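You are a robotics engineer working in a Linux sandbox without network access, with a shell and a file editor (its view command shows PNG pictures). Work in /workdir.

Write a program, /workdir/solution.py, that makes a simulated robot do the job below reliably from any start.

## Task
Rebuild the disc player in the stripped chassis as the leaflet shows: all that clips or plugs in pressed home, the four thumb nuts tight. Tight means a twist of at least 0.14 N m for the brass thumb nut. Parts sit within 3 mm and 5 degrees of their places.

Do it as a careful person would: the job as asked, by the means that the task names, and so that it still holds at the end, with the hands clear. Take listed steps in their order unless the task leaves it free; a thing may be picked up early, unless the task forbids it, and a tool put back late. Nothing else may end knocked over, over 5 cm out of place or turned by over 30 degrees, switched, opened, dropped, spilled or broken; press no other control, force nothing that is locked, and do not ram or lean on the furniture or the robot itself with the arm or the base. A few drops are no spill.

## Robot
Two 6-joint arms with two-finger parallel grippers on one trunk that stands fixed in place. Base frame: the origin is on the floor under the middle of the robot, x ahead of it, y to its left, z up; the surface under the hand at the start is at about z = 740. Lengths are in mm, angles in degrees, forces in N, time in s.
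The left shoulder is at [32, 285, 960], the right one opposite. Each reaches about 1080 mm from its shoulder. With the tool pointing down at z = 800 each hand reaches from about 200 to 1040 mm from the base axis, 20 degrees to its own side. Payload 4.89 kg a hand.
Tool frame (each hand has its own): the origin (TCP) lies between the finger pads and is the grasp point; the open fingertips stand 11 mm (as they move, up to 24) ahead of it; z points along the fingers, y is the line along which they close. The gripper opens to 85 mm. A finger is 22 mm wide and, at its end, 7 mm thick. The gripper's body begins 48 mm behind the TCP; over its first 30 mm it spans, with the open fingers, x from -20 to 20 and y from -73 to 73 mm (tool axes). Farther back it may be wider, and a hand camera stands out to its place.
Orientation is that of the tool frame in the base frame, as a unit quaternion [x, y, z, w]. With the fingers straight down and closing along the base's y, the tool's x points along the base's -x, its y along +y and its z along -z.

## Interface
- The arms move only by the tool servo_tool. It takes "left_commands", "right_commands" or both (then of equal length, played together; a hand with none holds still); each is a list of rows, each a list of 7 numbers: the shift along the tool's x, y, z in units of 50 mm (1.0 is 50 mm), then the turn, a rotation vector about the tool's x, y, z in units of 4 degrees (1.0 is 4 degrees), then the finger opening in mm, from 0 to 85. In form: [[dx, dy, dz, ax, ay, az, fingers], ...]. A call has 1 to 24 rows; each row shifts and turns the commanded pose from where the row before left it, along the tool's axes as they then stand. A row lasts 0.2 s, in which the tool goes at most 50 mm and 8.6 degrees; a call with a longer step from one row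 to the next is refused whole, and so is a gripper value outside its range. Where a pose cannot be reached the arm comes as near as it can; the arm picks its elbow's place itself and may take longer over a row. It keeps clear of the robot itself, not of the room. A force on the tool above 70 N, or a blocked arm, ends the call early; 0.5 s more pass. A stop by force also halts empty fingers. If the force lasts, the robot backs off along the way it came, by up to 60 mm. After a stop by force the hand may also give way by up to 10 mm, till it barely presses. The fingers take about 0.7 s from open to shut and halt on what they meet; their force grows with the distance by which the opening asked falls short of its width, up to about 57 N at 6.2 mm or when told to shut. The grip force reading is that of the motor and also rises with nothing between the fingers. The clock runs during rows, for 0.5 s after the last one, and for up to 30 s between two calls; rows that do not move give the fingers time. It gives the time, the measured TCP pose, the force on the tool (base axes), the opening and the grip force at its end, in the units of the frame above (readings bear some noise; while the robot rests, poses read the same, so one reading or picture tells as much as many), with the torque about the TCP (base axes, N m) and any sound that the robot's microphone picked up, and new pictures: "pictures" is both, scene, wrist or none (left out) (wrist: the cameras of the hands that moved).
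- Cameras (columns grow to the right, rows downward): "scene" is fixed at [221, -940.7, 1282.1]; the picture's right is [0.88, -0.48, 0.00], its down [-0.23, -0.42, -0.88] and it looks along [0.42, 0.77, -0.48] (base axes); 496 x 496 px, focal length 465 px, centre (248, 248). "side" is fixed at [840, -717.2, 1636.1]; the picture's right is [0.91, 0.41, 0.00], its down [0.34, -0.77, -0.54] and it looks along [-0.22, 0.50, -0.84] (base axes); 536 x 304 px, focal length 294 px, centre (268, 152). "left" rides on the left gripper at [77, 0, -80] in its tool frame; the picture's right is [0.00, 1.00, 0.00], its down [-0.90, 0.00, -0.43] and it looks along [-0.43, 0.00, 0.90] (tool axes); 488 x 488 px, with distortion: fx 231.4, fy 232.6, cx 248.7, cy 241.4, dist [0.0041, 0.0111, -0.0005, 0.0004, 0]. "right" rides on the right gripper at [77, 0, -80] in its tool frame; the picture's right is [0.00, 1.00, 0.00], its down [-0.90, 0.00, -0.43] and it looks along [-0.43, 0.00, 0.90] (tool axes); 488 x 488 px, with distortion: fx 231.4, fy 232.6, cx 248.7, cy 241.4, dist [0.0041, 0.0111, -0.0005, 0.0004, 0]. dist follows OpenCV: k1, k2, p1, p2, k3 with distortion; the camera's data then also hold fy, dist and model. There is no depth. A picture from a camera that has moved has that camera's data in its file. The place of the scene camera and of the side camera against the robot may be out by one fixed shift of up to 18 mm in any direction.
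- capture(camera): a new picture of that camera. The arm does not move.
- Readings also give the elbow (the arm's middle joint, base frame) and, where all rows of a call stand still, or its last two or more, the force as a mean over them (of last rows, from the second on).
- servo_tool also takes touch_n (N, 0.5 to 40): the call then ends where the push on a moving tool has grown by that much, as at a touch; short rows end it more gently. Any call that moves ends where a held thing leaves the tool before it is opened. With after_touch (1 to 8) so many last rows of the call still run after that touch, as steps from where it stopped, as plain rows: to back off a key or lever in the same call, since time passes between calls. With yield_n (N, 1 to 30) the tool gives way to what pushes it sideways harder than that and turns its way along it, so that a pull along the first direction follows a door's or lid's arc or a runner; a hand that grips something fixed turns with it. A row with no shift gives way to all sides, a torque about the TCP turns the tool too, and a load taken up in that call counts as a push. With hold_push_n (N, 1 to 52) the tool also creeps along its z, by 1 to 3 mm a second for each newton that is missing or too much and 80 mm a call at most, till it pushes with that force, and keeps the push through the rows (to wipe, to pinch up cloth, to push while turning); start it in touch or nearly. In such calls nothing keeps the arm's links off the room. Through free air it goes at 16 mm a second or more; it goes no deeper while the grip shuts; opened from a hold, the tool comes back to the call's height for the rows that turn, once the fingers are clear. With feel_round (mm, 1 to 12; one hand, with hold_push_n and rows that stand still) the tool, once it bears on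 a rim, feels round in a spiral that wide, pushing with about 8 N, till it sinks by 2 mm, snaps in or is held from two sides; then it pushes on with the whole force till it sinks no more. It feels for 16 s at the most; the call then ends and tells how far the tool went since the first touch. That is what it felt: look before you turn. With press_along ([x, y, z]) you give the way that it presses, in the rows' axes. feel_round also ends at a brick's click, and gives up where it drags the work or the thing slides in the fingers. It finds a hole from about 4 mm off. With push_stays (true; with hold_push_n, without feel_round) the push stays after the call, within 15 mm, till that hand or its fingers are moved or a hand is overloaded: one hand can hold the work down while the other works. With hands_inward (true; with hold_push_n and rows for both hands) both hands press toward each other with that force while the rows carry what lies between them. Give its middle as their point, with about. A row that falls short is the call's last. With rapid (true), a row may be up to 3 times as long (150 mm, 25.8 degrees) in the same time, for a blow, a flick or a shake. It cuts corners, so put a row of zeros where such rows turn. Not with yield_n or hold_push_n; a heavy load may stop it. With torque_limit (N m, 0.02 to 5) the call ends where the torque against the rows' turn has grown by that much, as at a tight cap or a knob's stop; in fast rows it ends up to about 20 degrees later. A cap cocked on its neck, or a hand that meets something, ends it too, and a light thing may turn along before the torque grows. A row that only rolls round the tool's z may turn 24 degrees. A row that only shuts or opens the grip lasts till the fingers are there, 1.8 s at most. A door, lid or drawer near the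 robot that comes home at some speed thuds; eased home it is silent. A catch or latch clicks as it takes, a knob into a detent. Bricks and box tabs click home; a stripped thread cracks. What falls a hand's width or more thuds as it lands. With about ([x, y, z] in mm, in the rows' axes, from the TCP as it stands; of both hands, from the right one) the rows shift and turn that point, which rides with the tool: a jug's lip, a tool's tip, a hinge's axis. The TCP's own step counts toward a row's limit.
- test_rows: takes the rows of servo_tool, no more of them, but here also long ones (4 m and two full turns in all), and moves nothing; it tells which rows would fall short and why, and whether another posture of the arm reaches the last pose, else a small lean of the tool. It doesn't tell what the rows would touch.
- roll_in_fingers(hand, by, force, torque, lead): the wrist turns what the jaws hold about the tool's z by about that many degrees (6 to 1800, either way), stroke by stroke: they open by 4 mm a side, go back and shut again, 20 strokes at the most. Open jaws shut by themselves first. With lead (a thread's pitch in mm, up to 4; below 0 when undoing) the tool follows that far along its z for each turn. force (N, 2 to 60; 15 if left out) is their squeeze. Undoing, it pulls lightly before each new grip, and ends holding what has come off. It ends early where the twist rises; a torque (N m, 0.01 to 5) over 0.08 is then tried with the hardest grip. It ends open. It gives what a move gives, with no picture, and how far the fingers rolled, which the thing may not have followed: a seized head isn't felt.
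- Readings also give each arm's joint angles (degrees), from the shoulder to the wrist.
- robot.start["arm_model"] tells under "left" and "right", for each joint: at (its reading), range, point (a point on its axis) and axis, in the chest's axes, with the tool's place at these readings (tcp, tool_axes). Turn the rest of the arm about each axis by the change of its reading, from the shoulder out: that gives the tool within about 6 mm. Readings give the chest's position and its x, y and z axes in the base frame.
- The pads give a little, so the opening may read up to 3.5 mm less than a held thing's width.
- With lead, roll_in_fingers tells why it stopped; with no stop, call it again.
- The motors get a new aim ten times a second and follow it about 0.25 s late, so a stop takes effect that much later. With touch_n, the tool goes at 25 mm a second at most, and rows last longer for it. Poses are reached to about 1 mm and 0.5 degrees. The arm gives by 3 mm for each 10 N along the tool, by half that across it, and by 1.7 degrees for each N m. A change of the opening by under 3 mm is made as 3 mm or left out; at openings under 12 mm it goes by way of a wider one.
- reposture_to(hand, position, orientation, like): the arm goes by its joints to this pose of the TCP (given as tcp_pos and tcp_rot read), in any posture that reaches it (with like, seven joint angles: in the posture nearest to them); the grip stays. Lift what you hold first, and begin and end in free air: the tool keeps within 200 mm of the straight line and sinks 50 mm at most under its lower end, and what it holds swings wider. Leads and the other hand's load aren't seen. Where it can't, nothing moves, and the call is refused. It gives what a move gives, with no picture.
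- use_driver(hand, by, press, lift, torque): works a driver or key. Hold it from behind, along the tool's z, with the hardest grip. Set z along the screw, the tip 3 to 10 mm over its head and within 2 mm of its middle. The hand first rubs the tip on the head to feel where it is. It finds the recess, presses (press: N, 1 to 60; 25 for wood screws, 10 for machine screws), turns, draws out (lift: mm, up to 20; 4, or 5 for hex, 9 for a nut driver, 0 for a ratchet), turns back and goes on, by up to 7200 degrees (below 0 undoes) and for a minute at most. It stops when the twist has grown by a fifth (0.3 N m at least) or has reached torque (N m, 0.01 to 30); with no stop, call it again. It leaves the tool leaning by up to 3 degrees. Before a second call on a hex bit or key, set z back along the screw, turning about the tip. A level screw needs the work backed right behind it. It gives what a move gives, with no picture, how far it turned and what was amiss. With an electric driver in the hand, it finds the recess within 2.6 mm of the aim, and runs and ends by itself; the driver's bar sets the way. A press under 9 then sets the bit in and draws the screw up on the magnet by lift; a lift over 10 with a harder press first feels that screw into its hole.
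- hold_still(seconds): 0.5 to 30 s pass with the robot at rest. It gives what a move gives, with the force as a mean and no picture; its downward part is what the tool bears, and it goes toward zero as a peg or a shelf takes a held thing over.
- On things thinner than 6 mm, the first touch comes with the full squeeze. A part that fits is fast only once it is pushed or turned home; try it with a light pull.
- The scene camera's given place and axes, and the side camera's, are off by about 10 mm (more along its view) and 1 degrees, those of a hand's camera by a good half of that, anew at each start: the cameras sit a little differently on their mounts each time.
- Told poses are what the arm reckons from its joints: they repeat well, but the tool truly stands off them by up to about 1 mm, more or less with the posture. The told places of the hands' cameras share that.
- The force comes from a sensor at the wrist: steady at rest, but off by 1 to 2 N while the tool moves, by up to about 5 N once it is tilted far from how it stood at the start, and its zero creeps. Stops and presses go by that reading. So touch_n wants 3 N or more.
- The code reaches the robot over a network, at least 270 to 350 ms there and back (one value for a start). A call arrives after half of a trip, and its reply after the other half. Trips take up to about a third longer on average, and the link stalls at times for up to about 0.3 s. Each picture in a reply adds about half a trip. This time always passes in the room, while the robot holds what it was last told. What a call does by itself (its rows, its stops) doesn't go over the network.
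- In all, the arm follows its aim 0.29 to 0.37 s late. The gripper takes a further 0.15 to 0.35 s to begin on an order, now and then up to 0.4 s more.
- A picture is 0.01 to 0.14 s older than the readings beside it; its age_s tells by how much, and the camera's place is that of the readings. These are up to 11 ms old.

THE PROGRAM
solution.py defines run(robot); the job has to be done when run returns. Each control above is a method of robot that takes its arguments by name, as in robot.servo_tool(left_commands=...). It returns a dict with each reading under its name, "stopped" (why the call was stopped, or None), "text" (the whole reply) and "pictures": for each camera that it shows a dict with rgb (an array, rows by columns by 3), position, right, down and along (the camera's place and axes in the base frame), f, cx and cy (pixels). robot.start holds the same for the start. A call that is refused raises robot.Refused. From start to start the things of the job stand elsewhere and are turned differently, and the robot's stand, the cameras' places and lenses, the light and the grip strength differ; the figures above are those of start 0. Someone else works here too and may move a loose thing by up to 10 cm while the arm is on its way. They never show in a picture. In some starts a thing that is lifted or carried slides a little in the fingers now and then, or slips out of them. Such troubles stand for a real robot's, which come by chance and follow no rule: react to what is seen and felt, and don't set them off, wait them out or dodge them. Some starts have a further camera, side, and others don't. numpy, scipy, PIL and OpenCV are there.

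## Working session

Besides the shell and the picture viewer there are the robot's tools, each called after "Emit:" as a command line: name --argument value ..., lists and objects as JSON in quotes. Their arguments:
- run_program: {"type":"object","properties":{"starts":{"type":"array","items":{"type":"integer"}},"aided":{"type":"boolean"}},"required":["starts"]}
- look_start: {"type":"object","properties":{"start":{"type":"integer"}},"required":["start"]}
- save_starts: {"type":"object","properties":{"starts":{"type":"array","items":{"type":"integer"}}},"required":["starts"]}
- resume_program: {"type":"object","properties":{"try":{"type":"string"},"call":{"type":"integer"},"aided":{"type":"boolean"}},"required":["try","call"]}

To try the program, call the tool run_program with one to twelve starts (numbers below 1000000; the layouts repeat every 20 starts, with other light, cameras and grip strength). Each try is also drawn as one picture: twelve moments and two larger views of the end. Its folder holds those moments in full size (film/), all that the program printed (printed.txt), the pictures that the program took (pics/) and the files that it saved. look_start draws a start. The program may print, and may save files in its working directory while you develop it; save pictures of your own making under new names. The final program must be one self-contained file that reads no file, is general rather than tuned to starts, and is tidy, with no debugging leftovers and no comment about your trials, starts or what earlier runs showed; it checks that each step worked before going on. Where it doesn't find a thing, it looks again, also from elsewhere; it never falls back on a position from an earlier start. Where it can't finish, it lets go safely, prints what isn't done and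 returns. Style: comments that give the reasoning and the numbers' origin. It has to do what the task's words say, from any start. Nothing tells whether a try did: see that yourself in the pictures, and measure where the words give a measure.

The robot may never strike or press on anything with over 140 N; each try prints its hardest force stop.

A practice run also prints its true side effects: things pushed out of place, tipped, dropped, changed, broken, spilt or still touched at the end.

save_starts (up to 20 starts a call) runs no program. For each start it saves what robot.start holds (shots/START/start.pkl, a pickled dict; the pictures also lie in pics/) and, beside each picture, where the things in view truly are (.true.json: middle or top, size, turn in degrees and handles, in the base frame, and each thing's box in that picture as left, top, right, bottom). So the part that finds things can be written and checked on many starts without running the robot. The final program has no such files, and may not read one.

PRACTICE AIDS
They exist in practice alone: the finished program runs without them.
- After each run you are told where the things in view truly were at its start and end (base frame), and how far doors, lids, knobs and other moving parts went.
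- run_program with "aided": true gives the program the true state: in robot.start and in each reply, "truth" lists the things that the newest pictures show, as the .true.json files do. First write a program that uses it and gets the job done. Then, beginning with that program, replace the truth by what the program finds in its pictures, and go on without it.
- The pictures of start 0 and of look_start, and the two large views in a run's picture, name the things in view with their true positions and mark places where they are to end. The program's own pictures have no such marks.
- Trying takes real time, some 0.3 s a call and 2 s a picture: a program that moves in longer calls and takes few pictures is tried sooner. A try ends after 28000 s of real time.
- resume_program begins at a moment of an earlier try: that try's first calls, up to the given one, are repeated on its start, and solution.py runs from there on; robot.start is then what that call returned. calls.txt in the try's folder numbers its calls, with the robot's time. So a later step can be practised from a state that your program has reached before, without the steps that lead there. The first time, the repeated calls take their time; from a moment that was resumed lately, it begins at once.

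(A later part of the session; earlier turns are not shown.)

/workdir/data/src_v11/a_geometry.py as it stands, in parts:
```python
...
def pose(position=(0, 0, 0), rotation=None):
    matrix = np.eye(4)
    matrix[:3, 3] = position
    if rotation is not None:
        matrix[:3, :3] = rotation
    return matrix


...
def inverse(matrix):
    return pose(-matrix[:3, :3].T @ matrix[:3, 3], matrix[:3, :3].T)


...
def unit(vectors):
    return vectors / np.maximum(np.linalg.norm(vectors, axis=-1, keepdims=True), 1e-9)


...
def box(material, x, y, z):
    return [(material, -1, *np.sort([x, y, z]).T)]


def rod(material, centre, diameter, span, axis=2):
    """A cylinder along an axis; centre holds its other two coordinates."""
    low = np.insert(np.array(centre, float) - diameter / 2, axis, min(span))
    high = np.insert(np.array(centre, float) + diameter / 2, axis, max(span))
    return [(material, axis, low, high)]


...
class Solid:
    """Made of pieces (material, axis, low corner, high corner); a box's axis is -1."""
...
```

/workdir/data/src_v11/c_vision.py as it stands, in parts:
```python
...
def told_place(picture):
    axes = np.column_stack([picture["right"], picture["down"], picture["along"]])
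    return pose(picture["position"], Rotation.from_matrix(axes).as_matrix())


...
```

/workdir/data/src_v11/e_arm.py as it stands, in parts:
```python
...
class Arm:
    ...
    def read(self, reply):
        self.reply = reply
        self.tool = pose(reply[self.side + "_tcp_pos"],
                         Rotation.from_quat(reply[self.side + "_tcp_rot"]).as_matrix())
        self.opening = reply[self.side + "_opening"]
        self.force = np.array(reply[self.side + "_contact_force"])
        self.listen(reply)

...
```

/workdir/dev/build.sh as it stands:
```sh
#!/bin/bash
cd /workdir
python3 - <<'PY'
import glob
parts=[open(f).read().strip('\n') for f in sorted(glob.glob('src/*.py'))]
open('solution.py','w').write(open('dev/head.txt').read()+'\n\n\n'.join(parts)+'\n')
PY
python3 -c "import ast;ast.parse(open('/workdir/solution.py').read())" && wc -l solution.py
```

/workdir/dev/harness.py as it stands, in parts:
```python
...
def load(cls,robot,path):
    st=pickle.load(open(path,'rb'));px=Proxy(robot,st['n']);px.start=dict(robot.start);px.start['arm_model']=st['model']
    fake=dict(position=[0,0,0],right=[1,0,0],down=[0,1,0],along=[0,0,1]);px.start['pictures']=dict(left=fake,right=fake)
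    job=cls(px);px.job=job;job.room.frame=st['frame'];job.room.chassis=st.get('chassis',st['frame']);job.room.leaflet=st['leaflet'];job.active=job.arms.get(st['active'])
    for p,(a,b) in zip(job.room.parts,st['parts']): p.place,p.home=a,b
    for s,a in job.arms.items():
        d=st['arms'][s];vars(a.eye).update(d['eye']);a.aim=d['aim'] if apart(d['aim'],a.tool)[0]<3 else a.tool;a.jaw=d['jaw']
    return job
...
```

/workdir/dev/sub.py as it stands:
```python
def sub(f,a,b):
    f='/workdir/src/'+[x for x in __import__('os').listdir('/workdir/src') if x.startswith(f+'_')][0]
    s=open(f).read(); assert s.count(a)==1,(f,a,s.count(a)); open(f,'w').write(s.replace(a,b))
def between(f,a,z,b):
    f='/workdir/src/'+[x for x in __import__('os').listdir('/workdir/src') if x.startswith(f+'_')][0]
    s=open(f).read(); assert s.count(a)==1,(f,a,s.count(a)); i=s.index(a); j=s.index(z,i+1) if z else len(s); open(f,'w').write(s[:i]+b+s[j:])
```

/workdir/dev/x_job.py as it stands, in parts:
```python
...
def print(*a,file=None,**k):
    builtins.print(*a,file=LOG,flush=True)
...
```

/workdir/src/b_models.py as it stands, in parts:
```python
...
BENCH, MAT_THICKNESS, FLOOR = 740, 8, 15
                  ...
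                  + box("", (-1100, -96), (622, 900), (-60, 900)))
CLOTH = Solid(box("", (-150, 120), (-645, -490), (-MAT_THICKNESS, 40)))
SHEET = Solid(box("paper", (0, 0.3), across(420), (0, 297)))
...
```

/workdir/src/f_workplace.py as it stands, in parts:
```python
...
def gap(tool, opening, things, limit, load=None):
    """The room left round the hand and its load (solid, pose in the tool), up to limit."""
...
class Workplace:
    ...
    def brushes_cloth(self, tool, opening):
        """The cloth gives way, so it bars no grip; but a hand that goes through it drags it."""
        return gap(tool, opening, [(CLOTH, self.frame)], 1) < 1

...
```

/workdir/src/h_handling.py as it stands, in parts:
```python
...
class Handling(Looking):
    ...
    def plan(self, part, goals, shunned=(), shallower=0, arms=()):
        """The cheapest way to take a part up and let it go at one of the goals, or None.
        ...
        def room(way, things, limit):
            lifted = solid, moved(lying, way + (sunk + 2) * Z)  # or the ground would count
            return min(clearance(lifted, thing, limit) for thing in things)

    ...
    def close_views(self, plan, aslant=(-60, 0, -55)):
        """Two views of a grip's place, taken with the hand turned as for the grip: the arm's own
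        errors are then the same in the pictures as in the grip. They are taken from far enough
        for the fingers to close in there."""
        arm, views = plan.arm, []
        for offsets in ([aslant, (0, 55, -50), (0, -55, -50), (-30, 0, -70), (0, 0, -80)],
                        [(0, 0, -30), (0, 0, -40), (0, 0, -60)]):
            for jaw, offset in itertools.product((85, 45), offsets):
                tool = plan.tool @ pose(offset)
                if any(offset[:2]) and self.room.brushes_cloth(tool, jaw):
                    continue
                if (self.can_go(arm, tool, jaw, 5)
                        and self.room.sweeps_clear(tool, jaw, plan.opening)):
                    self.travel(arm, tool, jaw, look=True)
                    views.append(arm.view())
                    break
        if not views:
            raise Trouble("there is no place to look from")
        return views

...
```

View /workdir/view/a.png

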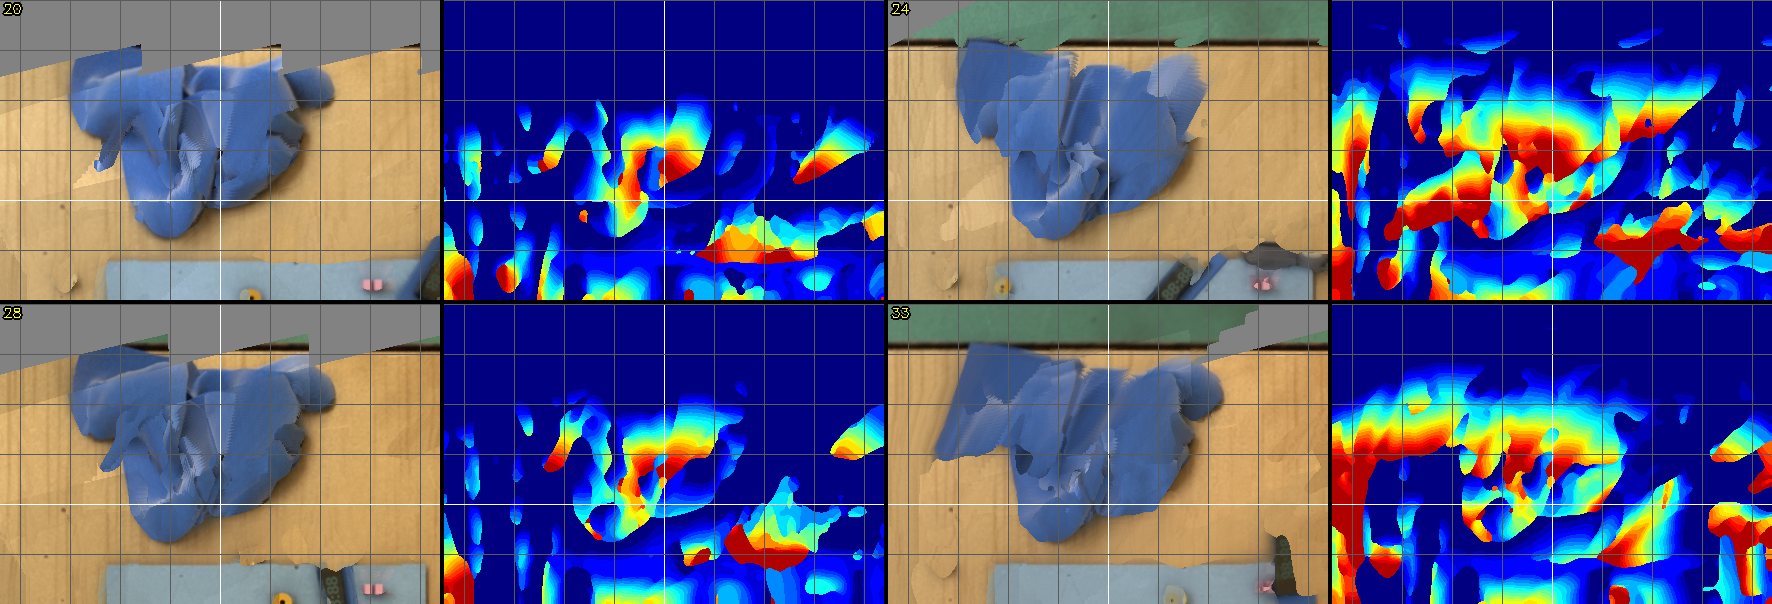

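```bash
cd /workdir && python3 - <<'E'
exec(open('dev/sub.py').read())
sub('b','''CLOTH = Solid(box("", (-150, 120), (-645, -490), (-MAT_THICKNESS, 40)))''',
'''CLOTH = Solid(rod("", (-15, -580), 195, (-8, 36)) + rod("", (-52, -500), 76, (-8, 36)))''')
E
(for n in $(seq 20 39); do echo $n; done) | xargs -P 2 -n 10 python3 /tmp/t_plan_cloth.py | sort -n > /tmp/plan_new.txt; diff <(sed 's/ [0-9]*s / /' /tmp/plan_base.txt | sort -n) <(sed 's/ [0-9]*s / /' /tmp/plan_new.txt); awk '{print $2}' /tmp/plan_new.txt | tr '\n' ' '; echo; sort -n /tmp/plan_base.txt | awk '{print $2}' | tr '\n' ' '
```

```text
1c1
< 0  tune:r1h4.1>r0s2.0 damp:l8m7.6>l7m2.4>l0s1.0 disp:r4m6.9>r3s3.0
---
> 0  tune:r1h4.1!cloth(-60,0,-55)>r0s2.0 damp:l8m7.6>l7m2.4>l0s1.0 disp:r4m6.9>r3s3.0
5,6c5,6
< 4  swit:l6m1.4>l0s2.4 tune:r1h2.7>r0s2.0 damp:l8m7.6>l7m2.5>l0s0.9 damp:l11m8.1>l7m2.8>l0s1.0 disp:r3s3.5
< 5  tune:r1h3.2>r0s2.0 disp:r4m7.0>r3s3.0
---
> 4  swit:l6m1.4>l0s2.4 tune:r1h2.7>r0s2.0 damp:l8m7.6>l7m2.5>l0s0.9 damp:l11m8.1>l7m2.8>l0s1.0 disp:r3s4.5!cloth(-60,0,-55)!gripcloth-2
> 5  tune:r1h3.2!cloth(-60,0,-55)>r0s2.0 disp:r4m7.0>r3s4.0!cloth(-60,0,-55)!gripcloth-2
11c11
< 10  tune:r1h3.4>r0s2.0 damp:l8m7.6>l7m2.8>l0s1.0 brid:r13m1.1>r0s1.5 disp:r4m7.2>r3s3.0
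---
> 10  tune:r1h3.4!cloth(-60,0,-55)>r0s2.0 damp:l8m7.6>l7m2.8>l0s1.0 brid:r13m1.1>r0s1.5 disp:r4m7.2>r3s3.0
13c13
< 12  tune:r1h3.8>r0s2.0 disp:r4m7.1>r3s3.0
---
> 12  tune:r1h3.8>r0s2.0 disp:r4m7.1>r3s4.0!cloth(-60,0,-55)!gripcloth-2
17c17
< 16  fuse:lNones2.1>l5m2.1>l0s2.3 tune:r1h2.9>r0s2.0
---
> 16  fuse:lNones2.8>l5m2.1>l0s2.3 tune:r1h2.9>r0s2.0
19c19
< 18  tune:r1h3.3>r0s2.0 damp:l11m8.1>l7m2.8>l0s1.0 disp:r3s3.9
---
> 18  tune:r1h3.3>r0s2.0 damp:l11m8.1>l7m2.8>l0s1.0 nut:r0s2.1!cloth(0,0,-30)!gripcloth-12 disp:r3s3.9!cloth(-60,0,-55)
11s 10s 11s 10s 15s 11s 10s 11s 11s 12s 11s 14s 10s 8s 11s 10s 17s 10s 11s 9s 
tune:r1h4.1>r0s2.0 fuse:l5m1.9>l0s2.3 tune:r1h2.9>r0s2.0 tune:r1h3.5>r0s2.0 swit:l6m1.4>l0s2.4 tune:r1h3.2>r0s2.0 tune:r1h3.6>r0s2.0 fuse:l8m4.3>l0s2.3 swit:l7m2.2>l0s1.4 damp:l4m1.4>l0s0.9 tune:r1h3.4>r0s2.0 damp:l8m7.5>l7m3.0>l0s0.9 tune:r1h3.8>r0s2.0 cool:r2m1.3>r0s1.0 swit:l2m1.3>l0s2.5 tune:r1h3.7>r0s2.0 fuse:lNones2.1>l5m2.1>l0s2.3 tune:r1h2.7>r0s2.0 tune:r1h3.3>r0s2.0 tune:r1h3.1>r0s2.0 
```

```bash
cd /workdir && python3 - <<'E'
exec(open('dev/sub.py').read())
sub('h','''            for jaw, offset in itertools.product((85, 45), offsets):
                tool = plan.tool @ pose(offset)
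                if any(offset[:2]) and self.room.brushes_cloth(tool, jaw):
                    continue
''','''            options = [(plan.tool @ pose(offset), jaw) for jaw in (85, 45) for offset in offsets]
            for tool, jaw in sorted(options, key=lambda option: self.room.brushes_cloth(*option)):
''')
E
cat > /tmp/t_cl2.py <<'E'
import json,glob,sys
exec(open('/workdir/dev/t_plan.py').read().split("if __name__")[0])
# which recorded wrist poses of the right hand brush the modelled cloth
for run in sorted(glob.glob('/workdir/runs/060_*')+glob.glob('/workdir/runs/047_*')):
    n=int(run.split('start')[1]);F=pickle.load(open(f'/workdir/data/cal{20+n%20}.pkl','rb'))['frame']
    cam=np.eye(4);cam[:3,3]=(77,0,-80);cam[:3,:3]=np.c_[(0,1,0),unit(np.array([-0.9,0,-0.43])),unit(np.array([-0.43,0,0.9]))]
    out=[]
    for f in sorted(glob.glob(run+'/pics/*_right.json')):
        T=told_place(json.load(open(f)))@inverse(cam)
        g=gap(T,85,[(CLOTH,F)],1)
        if g<1: out.append((f[-14:-11],round(g)))
    print(n,n%20,out)
E
python3 /tmp/t_cl2.py; mkdir -p /tmp/old && cp -r src /tmp/old/src_new && cp data/src_v11/*.py src/ && python3 dev/t_plan.py 36; cp /tmp/old/src_new/*.py src/ && python3 dev/t_plan.py 36; diff -r data/src_v11 src
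```

```text
148 8 [('424', -22), ('425', -4)]
149 9 []
170 10 []
171 11 []
173 13 []
174 14 []
175 15 []
177 17 []
178 18 [('397', -22), ('398', -7)]
179 19 []
192 12 [('532', -22)]
196 16 []
180 0 [('202', -7)]
181 1 []
182 2 []
183 3 []
184 4 []
185 5 []
186 6 []
187 7 []
188 8 [('415', -22), ('416', -5)]
189 9 []
190 10 []
216 16 []
16 16s  fuse:lNones2.8>l5m2.1>l0s2.3 tune:r1h2.9>r0s2.0
16 16s  fuse:lNones2.8>l5m2.1>l0s2.3 tune:r1h2.9>r0s2.0
diff -r data/src_v11/b_models.py src/b_models.py
66,67c66,67
< # The workplace is furnished round the chassis: mat, bench, wall, shelf, the foam holders that
< # the parts come in, and the leaflet on its stand, which is an A3 sheet that leans back.
---
> # The workplace is furnished round the chassis: mat, bench, wall, shelf, a crumpled cloth, the
> # leaflet on its stand, which is an A3 sheet that leans back, and the parts' foam holders.
71a72
> CLOTH = Solid(rod("", (-15, -580), 195, (-8, 36)) + rod("", (-52, -500), 76, (-8, 36)))
diff -r data/src_v11/f_workplace.py src/f_workplace.py
96a97,100
>     def brushes_cloth(self, tool, opening):
>         """The cloth gives way, so it bars no grip; but a hand that goes through it drags it."""
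>         return gap(tool, opening, [(CLOTH, self.frame)], 1) < 1
> 
diff -r data/src_v11/h_handling.py src/h_handling.py
49c49,50
<         """A cost for the arm's posture: a turned wrist, a stretched elbow, a reach across."""
---
>         """A cost for the arm's posture: a turned wrist, a stretched elbow, a reach across, a
>         leaning tool, a hand on the cloth."""
55c56,57
<                 + max(0, across_middle - 60) / 60 + (angle(tool[:3, 2], -Z) / 50) ** 2)
---
>                 + max(0, across_middle - 60) / 60 + (angle(tool[:3, 2], -Z) / 50) ** 2
>                 + self.room.brushes_cloth(tool, 40))
241,242c243,244
<             for jaw, offset in itertools.product((85, 45), offsets):
<                 tool = plan.tool @ pose(offset)
---
>             options = [(plan.tool @ pose(offset), jaw) for jaw in (85, 45) for offset in offsets]
>             for tool, jaw in sorted(options, key=lambda option: self.room.brushes_cloth(*option)):
```

```bash
cd /workdir && sh dev/build.sh && python3 dev/lint.py | tail -5; wc -l solution.py; cp solution.py data/solution_v12.py; rm -rf data/src_v12; cp -r src data/src_v12; python3 -c "import solution"
```

```text
2626 solution.py
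unused in_the_chassis {'relief'}
unused askew {'relief'}
2626 solution.py
```

```bash
cd /workdir && cmp solution.py data/solution_v12.py && echo same && ls runs | tail -5
```

```text
same
060_start187
060_start188
060_start189
060_start190
060_start216
```

Emit:
run_program --starts '[208,198,212,200,204,205,191,193,194,195,197,199]'

```text
start 208: the program ran to its end; ended at 1745 s after 440 calls; force stops 0; side effects: none; picture: runs/061_start208/film.png
truly, at the start (base frame, mm): stripped player chassis middle [627.0, 25.0, 777.0], turned -90.0 degrees; mains switch block middle [672.0, 474.0, 760.0], turned -103.0 degrees; blue rubber damper middle [455.0, 313.0, 746.0], turned -128.0 degrees; blue rubber damper middle [560.0, 464.0, 754.0], turned 103.0 degrees; blue rubber damper middle [809.0, 442.0, 754.0], turned -58.0 degrees; blue rubber damper middle [797.0, 363.0, 754.0], turned -121.0 degrees; black disc drive middle [597.0, 310.0, 764.0], turned -90.0 degrees; blue display board middle [745.0, -383.0, 753.0], turned 82.0 degrees; black front panel middle [784.0, 65.0, 771.0], turned -90.0 degrees; brown mains board middle [734.0, 315.0, 762.0], turned 0.0 degrees; green decoder board middle [600.0, -237.0, 762.0], turned -90.0 degrees; white ceramic fuse middle [844.0, 388.0, 743.0], turned -100.0 degrees; finned cooler middle [714.0, -213.0, 758.0], turned -90.0 degrees; tuner module middle [728.0, -309.0, 754.0], turned 151.0 degrees; brass thumb nut middle [561.0, -326.0, 754.0], turned 167.0 degrees; brass thumb nut middle [658.0, -425.0, 749.0], turned 179.0 degrees
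truly, at the end (base frame, mm): stripped player chassis middle [626.0, 25.0, 777.0], turned -90.0 degrees; mains switch block middle [718.0, 163.0, 791.0], turned -90.0 degrees; blue rubber damper middle [690.0, -22.0, 769.0], turned 88.0 degrees; blue rubber damper middle [578.0, -23.0, 769.0], turned -70.0 degrees; black disc drive middle [635.0, 33.0, 791.0], turned -90.0 degrees; blue display board middle [552.0, -91.0, 781.0], turned -90.0 degrees; black front panel middle [534.0, 25.0, 786.0], turned -90.0 degrees; brown mains board middle [634.0, 163.0, 785.0], turned -90.0 degrees; green decoder board middle [642.0, -103.0, 785.0], turned -90.0 degrees; white ceramic fuse middle [594.0, 163.0, 782.0], turned -90.0 degrees; finned cooler middle [600.0, -101.0, 786.0], turned -90.0 degrees; tuner module middle [649.0, -134.0, 790.0], turned -90.0 degrees; brass thumb nut middle [690.0, 90.0, 788.0], turned -177.0 degrees; brass thumb nut middle [578.0, -23.0, 788.0], turned -62.0 degrees; brass thumb nut middle [690.0, -22.0, 788.0], turned 93.0 degrees; brass thumb nut middle [578.0, 89.0, 788.0], turned 28.0 degrees
The player is rebuilt.

start 198: the program ran to its end; ended at 1844 s after 483 calls; force stops 1, the hardest at 70 N; side effects: none; picture: runs/061_start198/film.png
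truly, at the start (base frame, mm): stripped player chassis middle [627.0, -25.0, 777.0], turned -90.0 degrees; mains switch block middle [846.0, 358.0, 759.0], turned -48.0 degrees; blue rubber damper middle [449.0, 173.0, 746.0], turned 16.0 degrees; blue rubber damper middle [458.0, 368.0, 746.0], turned 30.0 degrees; blue rubber damper middle [636.0, 406.0, 754.0], turned 125.0 degrees; blue rubber damper middle [693.0, 424.0, 749.0], turned 173.0 degrees; black disc drive middle [597.0, 260.0, 764.0], turned -90.0 degrees; blue display board middle [816.0, -419.0, 753.0], turned 125.0 degrees; black front panel middle [784.0, 15.0, 771.0], turned -90.0 degrees; brown mains board middle [734.0, 265.0, 762.0], turned 0.0 degrees; green decoder board middle [547.0, -276.0, 762.0], turned 83.0 degrees; white ceramic fuse middle [680.0, 401.0, 751.0], turned 177.0 degrees; finned cooler middle [708.0, -390.0, 758.0], turned -150.0 degrees; tuner module middle [642.0, -373.0, 754.0], turned -146.0 degrees; brass thumb nut middle [558.0, -402.0, 754.0], turned -127.0 degrees; brass thumb nut middle [661.0, -477.0, 749.0], turned -175.0 degrees
truly, at the end (base frame, mm): stripped player chassis middle [627.0, -25.0, 777.0], turned -90.0 degrees; mains switch block middle [720.0, 113.0, 791.0], turned -90.0 degrees; blue rubber damper middle [579.0, -73.0, 769.0], turned 67.0 degrees; black disc drive middle [635.0, -16.0, 791.0], turned -90.0 degrees; blue display board middle [553.0, -141.0, 781.0], turned -90.0 degrees; black front panel middle [536.0, -25.0, 786.0], turned -90.0 degrees; brown mains board middle [635.0, 113.0, 785.0], turned -90.0 degrees; green decoder board middle [642.0, -153.0, 785.0], turned -90.0 degrees; white ceramic fuse middle [595.0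, 113.0, 782.0], turned 90.0 degrees; finned cooler middle [601.0, -151.0, 786.0], turned -90.0 degrees; tuner module middle [650.0, -184.0, 790.0], turned -90.0 degrees; brass thumb nut middle [691.0, -73.0, 788.0], turned -92.0 degrees; brass thumb nut middle [579.0, -73.0, 788.0], turned -100.0 degrees; brass thumb nut middle [691.0, 39.0, 788.0], turned -126.0 degrees; brass thumb nut middle [579.0, 39.0, 788.0], turned 141.0 degrees; grey clamp bridge middle [635.0, -16.0, 806.0], turned -90.0 degrees
damper: it is not where it was
The player is rebuilt.

start 212: the program ran to its end; ended at 1726 s after 435 calls; force stops 0; side effects: none; picture: runs/061_start212/film.png
truly, at the start (base frame, mm): stripped player chassis middle [577.0, 25.0, 777.0], turned -90.0 degrees; mains switch block middle [776.0, 392.0, 762.0], turned -93.0 degrees; blue rubber damper middle [372.0, 262.0, 746.0], turned 10.0 degrees; blue rubber damper middle [426.0, 309.0, 746.0], turned -38.0 degrees; blue rubber damper middle [639.0, 475.0, 746.0], turned -11.0 degrees; blue rubber damper middle [690.0, 420.0, 754.0], turned 8.0 degrees; black disc drive middle [547.0, 310.0, 764.0], turned -90.0 degrees; blue display board middle [790.0, -377.0, 752.0], turned -116.0 degrees; black front panel middle [734.0, 65.0, 771.0], turned -90.0 degrees; brown mains board middle [684.0, 315.0, 762.0], turned 0.0 degrees; green decoder board middle [519.0, -221.0, 762.0], turned 90.0 degrees; white ceramic fuse middle [757.0, 315.0, 759.0], turned -90.0 degrees; finned cooler middle [491.0, -304.0, 758.0], turned 25.0 degrees; tuner module middle [659.0, -322.0, 754.0], turned -4.0 degrees; brass thumb nut middle [611.0, -196.0, 754.0], turned -95.0 degrees; brass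 thumb nut middle [424.0, -397.0, 746.0], turned 117.0 degrees
truly, at the end (base frame, mm): stripped player chassis middle [576.0, 24.0, 777.0], turned -90.0 degrees; mains switch block middle [668.0, 163.0, 791.0], turned -90.0 degrees; blue rubber damper middle [640.0, -23.0, 769.0], turned -7.0 degrees; black disc drive middle [584.0, 33.0, 791.0], turned -90.0 degrees; blue display board middle [502.0, -92.0, 781.0], turned -90.0 degrees; black front panel middle [485.0, 24.0, 786.0], turned -90.0 degrees; brown mains board middle [584.0, 162.0, 785.0], turned -90.0 degrees; green decoder board middle [591.0, -104.0, 785.0], turned -90.0 degrees; white ceramic fuse middle [544.0, 162.0, 782.0], turned -90.0 degrees; finned cooler middle [550.0, -102.0, 786.0], turned 90.0 degrees; tuner module middle [599.0, -135.0, 790.0], turned -90.0 degrees; brass thumb nut middle [528.0, -24.0, 788.0], turned 149.0 degrees; brass thumb nut middle [528.0, 88.0, 788.0], turned 146.0 degrees; brass thumb nut middle [640.0, -24.0, 788.0], turned -8.0 degrees; brass thumb nut middle [640.0, 88.0, 788.0], turned -111.0 degrees; grey clamp bridge middle [584.0, 33.0, 806.0], turned -90.0 degrees
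cooler: it slipped out of the fingers
The player is rebuilt.

start 200: the program ran to its end; ended at 1947 s after 515 calls; force stops 0; side effects: none; picture: runs/061_start200/film.png
truly, at the start (base frame, mm): stripped player chassis middle [577.0, -75.0, 777.0], turned -90.0 degrees; mains switch block middle [701.0, 339.0, 762.0], turned 76.0 degrees; blue rubber damper middle [298.0, 323.0, 746.0], turned 168.0 degrees; blue rubber damper middle [307.0, 283.0, 746.0], turned -122.0 degrees; blue rubber damper middle [760.0, 185.0, 754.0], turned -33.0 degrees; blue rubber damper middle [603.0, 374.0, 747.0], turned -180.0 degrees; black disc drive middle [516.0, 212.0, 764.0], turned -17.0 degrees; blue display board middle [794.0, -505.0, 751.0], turned -58.0 degrees; black front panel middle [734.0, -35.0, 771.0], turned -90.0 degrees; brown mains board middle [684.0, 215.0, 762.0], turned 0.0 degrees; green decoder board middle [550.0, -337.0, 762.0], turned -90.0 degrees; white ceramic fuse middle [808.0, 297.0, 743.0], turned -143.0 degrees; finned cooler middle [669.0, -324.0, 758.0], turned 25.0 degrees; tuner module middle [655.0, -438.0, 754.0], turned 167.0 degrees; brass thumb nut middle [515.0, -410.0, 754.0], turned -179.0 degrees; brass thumb nut middle [609.0, -477.0, 754.0], turned 46.0 degrees
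truly, at the end (base frame, mm): stripped player chassis middle [576.0, -75.0, 777.0], turned -90.0 degrees; mains switch block middle [668.0, 64.0, 791.0], turned -90.0 degrees; black disc drive middle [584.0, -66.0, 791.0], turned -90.0 degrees; blue display board middle [502.0, -191.0, 781.0], turned -90.0 degrees; black front panel middle [485.0, -75.0, 786.0], turned -90.0 degrees; brown mains board middle [584.0, 63.0, 785.0], turned -90.0 degrees; green decoder board middle [591.0, -203.0, 785.0], turned -90.0 degrees; white ceramic fuse middle [544.0, 63.0, 782.0], turned -90.0 degrees; finned cooler middle [550.0, -201.0, 786.0], turned 90.0 degrees; tuner module middle [599.0, -234.0, 790.0], turned -90.0 degrees; brass thumb nut middle [528.0, -11.0, 788.0], turned -152.0 degrees; brass thumb nut middle [640.0, -123.0, 788.0], turned 84.0 degrees; brass thumb nut middle [528.0, -123.0, 788.0], turned 81.0 degrees; brass thumb nut middle [640.0, -11.0, 788.0], turned 149.0 degrees; grey clamp bridge middle [584.0, -66.0, 806.0], turned 90.0 degrees; blue cloth middle [563.0, -636.0, 761.0], its own corners [[693.0, -684.0, 741.0], [647.0, -609.0, 741.0], [499.0, -573.0, 741.0], [432.0, -716.0, 762.0]], 28% lying open
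damper: the fingers met something
drive: it slipped out of the fingers
thumb nut: it is not where it was
The player is rebuilt.

start 204: the program ran to its end; ended at 1089 s after 425 calls; force stops 0; side effects: none; picture: runs/061_start204/film.png
truly, at the start (base frame, mm): stripped player chassis middle [627.0, -75.0, 777.0], turned -90.0 degrees; mains switch block middle [817.0, 376.0, 758.0], turned -179.0 degrees; blue rubber damper middle [437.0, 115.0, 746.0], turned 61.0 degrees; blue rubber damper middle [522.0, 374.0, 747.0], turned 180.0 degrees; blue rubber damper middle [668.0, 354.0, 754.0], turned -12.0 degrees; blue rubber damper middle [730.0, 373.0, 749.0], turned 19.0 degrees; black disc drive middle [597.0, 210.0, 764.0], turned -90.0 degrees; blue display board middle [701.0, -489.0, 753.0], turned 131.0 degrees; black front panel middle [784.0, -35.0, 771.0], turned -90.0 degrees; brown mains board middle [734.0, 215.0, 762.0], turned 0.0 degrees; green decoder board middle [600.0, -337.0, 762.0], turned -90.0 degrees; white ceramic fuse middle [735.0, 325.0, 751.0], turned -82.0 degrees; finned cooler middle [714.0, -313.0, 758.0], turned -90.0 degrees; tuner module middle [748.0, -405.0, 754.0], turned 95.0 degrees; brass thumb nut middle [550.0, -425.0, 754.0], turned -90.0 degrees; brass thumb nut middle [466.0, -499.0, 746.0], turned -83.0 degrees
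truly, at the end (base frame, mm): stripped player chassis middle [627.0, -75.0, 777.0], turned -90.0 degrees; mains switch block middle [720.0, 63.0, 791.0], turned -90.0 degrees; blue rubber damper middle [691.0, -123.0, 769.0], turned 91.0 degrees; blue rubber damper middle [751.0, 285.0, 755.0], turned 120.0 degrees; blue rubber damper middle [691.0, -11.0, 769.0], turned -13.0 degrees; blue rubber damper middle [730.0, 373.0, 749.0], turned 19.0 degrees; black disc drive middle [597.0, 210.0, 764.0], turned -90.0 degrees; blue display board middle [701.0, -489.0, 753.0], turned 131.0 degrees; black front panel middle [784.0, -35.0, 771.0], turned -90.0 degrees; brown mains board middle [635.0, 63.0, 785.0], turned -90.0 degrees; green decoder board middle [642.0, -203.0, 785.0], turned -90.0 degrees; white ceramic fuse middle [595.0, 63.0, 782.0], turned -90.0 degrees; finned cooler middle [601.0, -201.0, 786.0], turned -90.0 degrees; tuner module middle [650.0, -234.0, 790.0], turned -90.0 degrees; brass thumb nut middle [550.0, -425.0, 754.0], turned -90.0 degrees; brass thumb nut middle [466.0, -499.0, 746.0], turned -83.0 degrees
damper: it is not where it was
damper: it is not where it was
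Gave up: it failed too often.
Not done: damper, damper, drive, thumb nut, thumb nut, thumb nut, thumb nut, clamp bridge, display, front panel

start 205: the program ran to its end; ended at 1672 s after 422 calls; force stops 0; side effects: none; picture: runs/061_start205/film.png
truly, at the start (base frame, mm): stripped player chassis middle [677.0, -25.0, 777.0], turned -90.0 degrees; mains switch block middle [811.0, 396.0, 762.0], turned 12.0 degrees; blue rubber damper middle [510.0, 154.0, 746.0], turned 10.0 degrees; blue rubber damper middle [443.0, 153.0, 746.0], turned 120.0 degrees; blue rubber damper middle [724.0, 414.0, 754.0], turned -33.0 degrees; blue rubber damper middle [876.0, 207.0, 754.0], turned 105.0 degrees; black disc drive middle [647.0, 260.0, 764.0], turned -90.0 degrees; blue display board middle [875.0, -456.0, 753.0], turned -143.0 degrees; black front panel middle [834.0, 15.0, 771.0], turned -90.0 degrees; brown mains board middle [784.0, 265.0, 762.0], turned 0.0 degrees; green decoder board middle [650.0, -287.0, 762.0], turned -90.0 degrees; white ceramic fuse middle [848.0, 310.0, 751.0], turned -4.0 degrees; finned cooler middle [764.0, -263.0, 758.0], turned -90.0 degrees; tuner module middle [570.0, -383.0, 754.0], turned 162.0 degrees; brass thumb nut middle [772.0, -387.0, 754.0], turned -68.0 degrees; brass thumb nut middle [706.0, -459.0, 754.0], turned 120.0 degrees
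truly, at the end (base frame, mm): stripped player chassis middle [676.0, -24.0, 777.0], turned -90.0 degrees; mains switch block middle [768.0, 115.0, 791.0], turned -90.0 degrees; blue rubber damper middle [741.0, -71.0, 769.0], turned -52.0 degrees; blue rubber damper middle [629.0, -72.0, 769.0], turned 106.0 degrees; black disc drive middle [684.0, -16.0, 791.0], turned -90.0 degrees; blue display board middle [602.0, -140.0, 781.0], turned -90.0 degrees; black front panel middle [585.0, -25.0, 786.0], turned -90.0 degrees; brown mains board middle [684.0, 114.0, 785.0], turned -90.0 degrees; green decoder board middle [692.0, -152.0, 785.0], turned -90.0 degrees; white ceramic fuse middle [644.0, 114.0, 782.0], turned -90.0 degrees; finned cooler middle [651.0, -150.0, 786.0], turned -90.0 degrees; tuner module middle [700.0, -183.0, 790.0], turned -90.0 degrees; brass thumb nut middle [740.0, -72.0, 788.0], turned -35.0 degrees; brass thumb nut middle [740.0, 40.0, 788.0], turned 150.0 degrees; brass thumb nut middle [628.0, 40.0, 788.0], turned -6.0 degrees; brass thumb nut middle [628.0, -72.0, 788.0], turned -57.0 degrees
The player is rebuilt.

start 191: the program ran to its end; ended at 1995 s after 492 calls; force stops 0; side effects: none; picture: runs/061_start191/film.png
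truly, at the start (base frame, mm): stripped player chassis middle [677.0, 75.0, 777.0], turned -90.0 degrees; mains switch block middle [802.0, 466.0, 762.0], turned -142.0 degrees; blue rubber damper middle [622.0, 473.0, 754.0], turned -70.0 degrees; blue rubber damper middle [629.0, 508.0, 754.0], turned -104.0 degrees; blue rubber damper middle [694.0, 524.0, 749.0], turned 161.0 degrees; blue rubber damper middle [802.0, 527.0, 747.0], turned -1.0 degrees; black disc drive middle [605.0, 363.0, 764.0], turned 104.0 degrees; blue display board middle [889.0, -353.0, 752.0], turned 50.0 degrees; black front panel middle [834.0, 115.0, 771.0], turned -90.0 degrees; brown mains board middle [784.0, 365.0, 762.0], turned 0.0 degrees; green decoder board middle [650.0, -187.0, 762.0], turned -90.0 degrees; white ceramic fuse middle [876.0, 475.0, 751.0], turned 44.0 degrees; finned cooler middle [717.0, -281.0, 758.0], turned -6.0 degrees; tuner module middle [766.0, -237.0, 766.0], turned -90.0 degrees; brass thumb nut middle [629.0, -266.0, 754.0], turned -15.0 degrees; brass thumb nut middle [568.0, -326.0, 754.0], turned -150.0 degrees
truly, at the end (base frame, mm): stripped player chassis middle [676.0, 75.0, 777.0], turned -90.0 degrees; mains switch block middle [769.0, 213.0, 791.0], turned -90.0 degrees; blue rubber damper middle [740.0, 27.0, 769.0], turned -83.0 degrees; blue rubber damper middle [741.0, 139.0, 769.0], turned -133.0 degrees; blue rubber damper middle [628.0, 27.0, 769.0], turned -82.0 degrees; blue rubber damper middle [628.0, 139.0, 769.0], turned -68.0 degrees; black disc drive middle [684.0, 83.0, 791.0], turned -90.0 degrees; blue display board middle [602.0, -40.0, 781.0], turned -90.0 degrees; black front panel middle [585.0, 75.0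, 786.0], turned -90.0 degrees; brown mains board middle [684.0, 213.0, 785.0], turned -90.0 degrees; green decoder board middle [691.0, -53.0, 785.0], turned -90.0 degrees; white ceramic fuse middle [644.0, 213.0, 782.0], turned 90.0 degrees; finned cooler middle [650.0, -51.0, 786.0], turned -90.0 degrees; tuner module middle [699.0, -84.0, 790.0], turned -90.0 degrees; brass thumb nut middle [740.0, 139.0, 788.0], turned -1.0 degrees; brass thumb nut middle [628.0, 27.0, 788.0], turned 171.0 degrees
display: it is not where it was
The player is rebuilt.

start 193: the program ran to its end; ended at 6 s after 2 calls; force stops 0; side effects: none; picture: runs/061_start193/film.png
truly, at the start (base frame, mm): stripped player chassis middle [727.0, 25.0, 777.0], turned -90.0 degrees; mains switch block middle [836.0, 441.0, 762.0], turned 167.0 degrees; blue rubber damper middle [602.0, 276.0, 746.0], turned -172.0 degrees; blue rubber damper middle [580.0, 386.0, 746.0], turned -150.0 degrees; blue rubber damper middle [914.0, 384.0, 754.0], turned -75.0 degrees; blue rubber damper middle [892.0, 461.0, 754.0], turned 126.0 degrees; black disc drive middle [697.0, 310.0, 764.0], turned -90.0 degrees; blue display board middle [910.0, -420.0, 752.0], turned 86.0 degrees; black front panel middle [884.0, 65.0, 771.0], turned -90.0 degrees; brown mains board middle [834.0, 315.0, 762.0], turned 0.0 degrees; green decoder board middle [700.0, -237.0, 762.0], turned -90.0 degrees; white ceramic fuse middle [768.0, 458.0, 751.0], turned 127.0 degrees; finned cooler middle [825.0, -204.0, 758.0], turned 116.0 degrees; tuner module middle [816.0, -287.0, 766.0], turned -90.0 degrees; brass thumb nut middle [653.0, -308.0, 754.0], turned -18.0 degrees; brass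 thumb nut middle [562.0, -415.0, 746.0], turned 31.0 degrees
truly, at the end (base frame, mm): stripped player chassis middle [727.0, 25.0, 777.0], turned -90.0 degrees; mains switch block middle [836.0, 441.0, 762.0], turned 167.0 degrees; blue rubber damper middle [602.0, 276.0, 746.0], turned -172.0 degrees; blue rubber damper middle [580.0, 386.0, 746.0], turned -150.0 degrees; blue rubber damper middle [914.0, 384.0, 754.0], turned -75.0 degrees; blue rubber damper middle [892.0, 461.0, 754.0], turned 126.0 degrees; black disc drive middle [697.0, 310.0, 764.0], turned -90.0 degrees; blue display board middle [910.0, -420.0, 752.0], turned 86.0 degrees; black front panel middle [884.0, 65.0, 771.0], turned -90.0 degrees; brown mains board middle [834.0, 315.0, 762.0], turned 0.0 degrees; green decoder board middle [700.0, -237.0, 762.0], turned -90.0 degrees; white ceramic fuse middle [768.0, 458.0, 751.0], turned 127.0 degrees; finned cooler middle [825.0, -204.0, 758.0], turned 116.0 degrees; tuner module middle [816.0, -287.0, 766.0], turned -90.0 degrees; brass thumb nut middle [653.0, -308.0, 754.0], turned -18.0 degrees; brass thumb nut middle [562.0, -415.0, 746.0], turned 31.0 degrees
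Gave up: no free way for the arm.
Not done: decoder board, mains board, switch, fuse, tuner, cooler, damper, damper, damper, damper, drive, thumb nut, thumb nut, thumb nut, thumb nut, clamp bridge, display, front panel

start 194: the program ran to its end; ended at 1771 s after 456 calls; force stops 1, the hardest at 70 N; side effects: none; picture: runs/061_start194/film.png
truly, at the start (base frame, mm): stripped player chassis middle [627.0, 75.0, 777.0], turned -90.0 degrees; mains switch block middle [690.0, 528.0, 759.0], turned 42.0 degrees; blue rubber damper middle [350.0, 252.0, 746.0], turned -22.0 degrees; blue rubber damper middle [550.0, 502.0, 754.0], turned -13.0 degrees; blue rubber damper middle [691.0, 396.0, 754.0], turned -155.0 degrees; blue rubber damper middle [805.0, 315.0, 754.0], turned 92.0 degrees; black disc drive middle [551.0, 360.0, 764.0], turned 7.0 degrees; blue display board middle [754.0, -327.0, 753.0], turned -119.0 degrees; black front panel middle [784.0, 115.0, 771.0], turned -90.0 degrees; brown mains board middle [819.0, 473.0, 762.0], turned 77.0 degrees; green decoder board middle [600.0, -187.0, 762.0], turned -90.0 degrees; white ceramic fuse middle [643.0, 420.0, 751.0], turned 87.0 degrees; finned cooler middle [747.0, -163.0, 758.0], turned 7.0 degrees; tuner module middle [619.0, -258.0, 754.0], turned -23.0 degrees; brass thumb nut middle [532.0, -271.0, 754.0], turned -104.0 degrees; brass thumb nut middle [540.0, -321.0, 754.0], turned 12.0 degrees
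truly, at the end (base frame, mm): stripped player chassis middle [627.0, 75.0, 777.0], turned -90.0 degrees; mains switch block middle [719.0, 213.0, 791.0], turned -90.0 degrees; blue rubber damper middle [691.0, 27.0, 769.0], turned -22.0 degrees; blue rubber damper middle [579.0, 27.0, 769.0], turned 76.0 degrees; black disc drive middle [635.0, 83.0, 791.0], turned -90.0 degrees; blue display board middle [553.0, -41.0, 781.0], turned -90.0 degrees; black front panel middle [537.0, 76.0, 786.0], turned -90.0 degrees; brown mains board middle [635.0, 213.0, 785.0], turned -90.0 degrees; green decoder board middle [642.0, -53.0, 785.0], turned -90.0 degrees; white ceramic fuse middle [595.0, 213.0, 782.0], turned 90.0 degrees; finned cooler middle [601.0, -51.0, 786.0], turned -90.0 degrees; tuner module middle [650.0, -84.0, 790.0], turned -90.0 degrees; brass thumb nut middle [691.0, 139.0, 788.0], turned -93.0 degrees; brass thumb nut middle [691.0, 27.0, 788.0], turned 32.0 degrees; brass thumb nut middle [579.0, 139.0, 788.0], turned 28.0 degrees; brass thumb nut middle [579.0, 27.0, 788.0], turned 149.0 degrees
The player is rebuilt.

start 195: the program ran to its end; ended at 1838 s after 471 calls; force stops 0; side effects: none; picture: runs/061_start195/film.png
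truly, at the start (base frame, mm): stripped player chassis middle [577.0, 25.0, 777.0], turned -90.0 degrees; mains switch block middle [716.0, 417.0, 762.0], turned -90.0 degrees; blue rubber damper middle [557.0, 456.0, 754.0], turned 74.0 degrees; blue rubber damper middle [374.0, 314.0, 746.0], turned 81.0 degrees; blue rubber damper middle [626.0, 406.0, 754.0], turned 36.0 degrees; blue rubber damper middle [769.0, 427.0, 754.0], turned 140.0 degrees; black disc drive middle [547.0, 310.0, 764.0], turned -90.0 degrees; blue display board middle [726.0, -347.0, 766.0], turned -90.0 degrees; black front panel middle [734.0, 65.0, 771.0], turned -90.0 degrees; brown mains board middle [684.0, 315.0, 762.0], turned 0.0 degrees; green decoder board middle [550.0, -237.0, 762.0], turned -90.0 degrees; white ceramic fuse middle [621.0, 449.0, 751.0], turned 63.0 degrees; finned cooler middle [679.0, -365.0, 758.0], turned -54.0 degrees; tuner module middle [679.0, -268.0, 755.0], turned 82.0 degrees; brass thumb nut middle [491.0, -333.0, 754.0], turned 5.0 degrees; brass thumb nut middle [484.0, -367.0, 754.0], turned 80.0 degrees
truly, at the end (base frame, mm): stripped player chassis middle [575.0, 26.0, 777.0], turned -90.0 degrees; mains switch block middle [669.0, 163.0, 791.0], turned -90.0 degrees; black disc drive middle [584.0, 33.0, 791.0], turned -90.0 degrees; blue display board middle [500.0, -89.0, 781.0], turned -90.0 degrees; black front panel middle [484.0, 27.0, 786.0], turned -90.0 degrees; brown mains board middle [584.0, 164.0, 785.0], turned -90.0 degrees; green decoder board middle [589.0, -102.0, 785.0], turned -90.0 degrees; white ceramic fuse middle [544.0, 164.0, 782.0], turned -90.0 degrees; finned cooler middle [548.0, -100.0, 786.0],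 turned -91.0 degrees; tuner module middle [597.0, -133.0, 790.0], turned -90.0 degrees; brass thumb nut middle [527.0, -22.0, 788.0], turned -48.0 degrees; brass thumb nut middle [528.0, 90.0, 788.0], turned 153.0 degrees; brass thumb nut middle [639.0, -22.0, 788.0], turned 123.0 degrees; brass thumb nut middle [640.0, 90.0, 788.0], turned -153.0 degrees; grey clamp bridge middle [584.0, 33.0, 806.0], turned -90.0 degrees; blue cloth middle [563.0, -536.0, 761.0], its own corners [[693.0, -584.0, 741.0], [647.0, -509.0, 741.0], [499.0, -473.0, 741.0], [432.0, -616.0, 762.0]], 28% lying open
fuse: the fingers did not close on it
fuse: the fingers did not close on it
tuner: it is not where it was
The player is rebuilt.

start 197: the program ran to its end; ended at 1752 s after 440 calls; force stops 0; side effects: none; picture: runs/061_start197/film.png
truly, at the start (base frame, mm): stripped player chassis middle [577.0, 25.0, 777.0], turned -90.0 degrees; mains switch block middle [792.0, 448.0, 759.0], turned 57.0 degrees; blue rubber damper middle [329.0, 339.0, 746.0], turned 28.0 degrees; blue rubber damper middle [565.0, 481.0, 747.0], turned 168.0 degrees; blue rubber damper middle [791.0, 328.0, 746.0], turned -11.0 degrees; blue rubber damper middle [639.0, 451.0, 754.0], turned 60.0 degrees; black disc drive middle [547.0, 310.0, 764.0], turned -90.0 degrees; blue display board middle [763.0, -354.0, 753.0], turned 13.0 degrees; black front panel middle [734.0, 65.0, 771.0], turned -90.0 degrees; brown mains board middle [684.0, 315.0, 762.0], turned 0.0 degrees; green decoder board middle [550.0, -237.0, 762.0], turned -90.0 degrees; white ceramic fuse middle [765.0, 261.0, 751.0], turned 87.0 degrees; finned cooler middle [661.0, -228.0, 758.0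], turned 34.0 degrees; tuner module middle [583.0, -334.0, 754.0], turned 98.0 degrees; brass thumb nut middle [524.0, -324.0, 754.0], turned 93.0 degrees; brass thumb nut middle [608.0, -386.0, 754.0], turned 174.0 degrees
truly, at the end (base frame, mm): stripped player chassis middle [577.0, 26.0, 777.0], turned -90.0 degrees; mains switch block middle [669.0, 163.0, 791.0], turned -90.0 degrees; blue rubber damper middle [641.0, -22.0, 769.0], turned 14.0 degrees; blue rubber damper middle [529.0, -22.0, 769.0], turned 142.0 degrees; blue rubber damper middle [640.0, 90.0, 769.0], turned 45.0 degrees; black disc drive middle [585.0, 34.0, 791.0], turned -90.0 degrees; blue display board middle [503.0, -90.0, 781.0], turned -90.0 degrees; black front panel middle [486.0, 25.0, 786.0], turned -90.0 degrees; brown mains board middle [585.0, 164.0, 785.0], turned -90.0 degrees; green decoder board middle [592.0, -102.0, 785.0], turned -90.0 degrees; white ceramic fuse middle [545.0, 163.0, 782.0], turned 90.0 degrees; finned cooler middle [551.0, -100.0, 786.0], turned 90.0 degrees; tuner module middle [600.0, -133.0, 790.0], turned -90.0 degrees; brass thumb nut middle [641.0, -22.0, 788.0], turned 114.0 degrees; brass thumb nut middle [641.0, 90.0, 788.0], turned -154.0 degrees; brass thumb nut middle [529.0, 90.0, 788.0], turned 61.0 degrees
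The player is rebuilt.

start 199: the program ran to its end; ended at 1713 s after 435 calls; force stops 0; side effects: none; picture: runs/061_start199/film.png
truly, at the start (base frame, mm): stripped player chassis middle [677.0, 75.0, 777.0], turned -90.0 degrees; mains switch block middle [788.0, 507.0, 762.0], turned 142.0 degrees; blue rubber damper middle [537.0, 546.0, 746.0], turned -109.0 degrees; blue rubber damper middle [512.0, 388.0, 746.0], turned 121.0 degrees; blue rubber damper middle [723.0, 491.0, 754.0], turned 116.0 degrees; blue rubber damper middle [865.0, 468.0, 754.0], turned -66.0 degrees; black disc drive middle [647.0, 360.0, 764.0], turned -90.0 degrees; blue display board middle [788.0, -319.0, 753.0], turned 32.0 degrees; black front panel middle [834.0, 115.0, 771.0], turned -90.0 degrees; brown mains board middle [784.0, 365.0, 762.0], turned 0.0 degrees; green decoder board middle [650.0, -187.0, 762.0], turned -90.0 degrees; white ceramic fuse middle [845.0, 455.0, 751.0], turned -96.0 degrees; finned cooler middle [768.0, -203.0, 758.0], turned -35.0 degrees; tuner module middle [693.0, -304.0, 754.0], turned -136.0 degrees; brass thumb nut middle [611.0, -279.0, 754.0], turned 138.0 degrees; brass thumb nut middle [554.0, -371.0, 746.0], turned -95.0 degrees
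truly, at the end (base frame, mm): stripped player chassis middle [677.0, 76.0, 777.0], turned -90.0 degrees; mains switch block middle [770.0, 214.0, 791.0], turned -90.0 degrees; blue rubber damper middle [629.0, 139.0, 769.0], turned -143.0 degrees; blue rubber damper middle [741.0, 139.0, 769.0], turned 114.0 degrees; blue rubber damper middle [629.0, 28.0, 769.0], turned 115.0 degrees; blue rubber damper middle [741.0, 27.0, 769.0], turned -69.0 degrees; black disc drive middle [685.0, 84.0, 791.0], turned -90.0 degrees; blue display board middle [603.0, -41.0, 781.0], turned -90.0 degrees; black front panel middle [586.0, 76.0, 786.0], turned -90.0 degrees; brown mains board middle [685.0, 214.0, 785.0], turned -90.0 degrees; green decoder board middle [692.0, -52.0, 785.0], turned -90.0 degrees; white ceramic fuse middle [645.0, 213.0, 782.0], turned -90.0 degrees; finned cooler middle [651.0, -51.0, 786.0], turned -90.0 degrees; tuner module middle [700.0, -83.0, 790.0], turned -90.0 degrees; brass thumb nut middle [741.0, 140.0, 788.0], turned 154.0 degrees; brass thumb nut middle [629.0, 28.0, 788.0], turned -176.0 degrees
The player is rebuilt.
```

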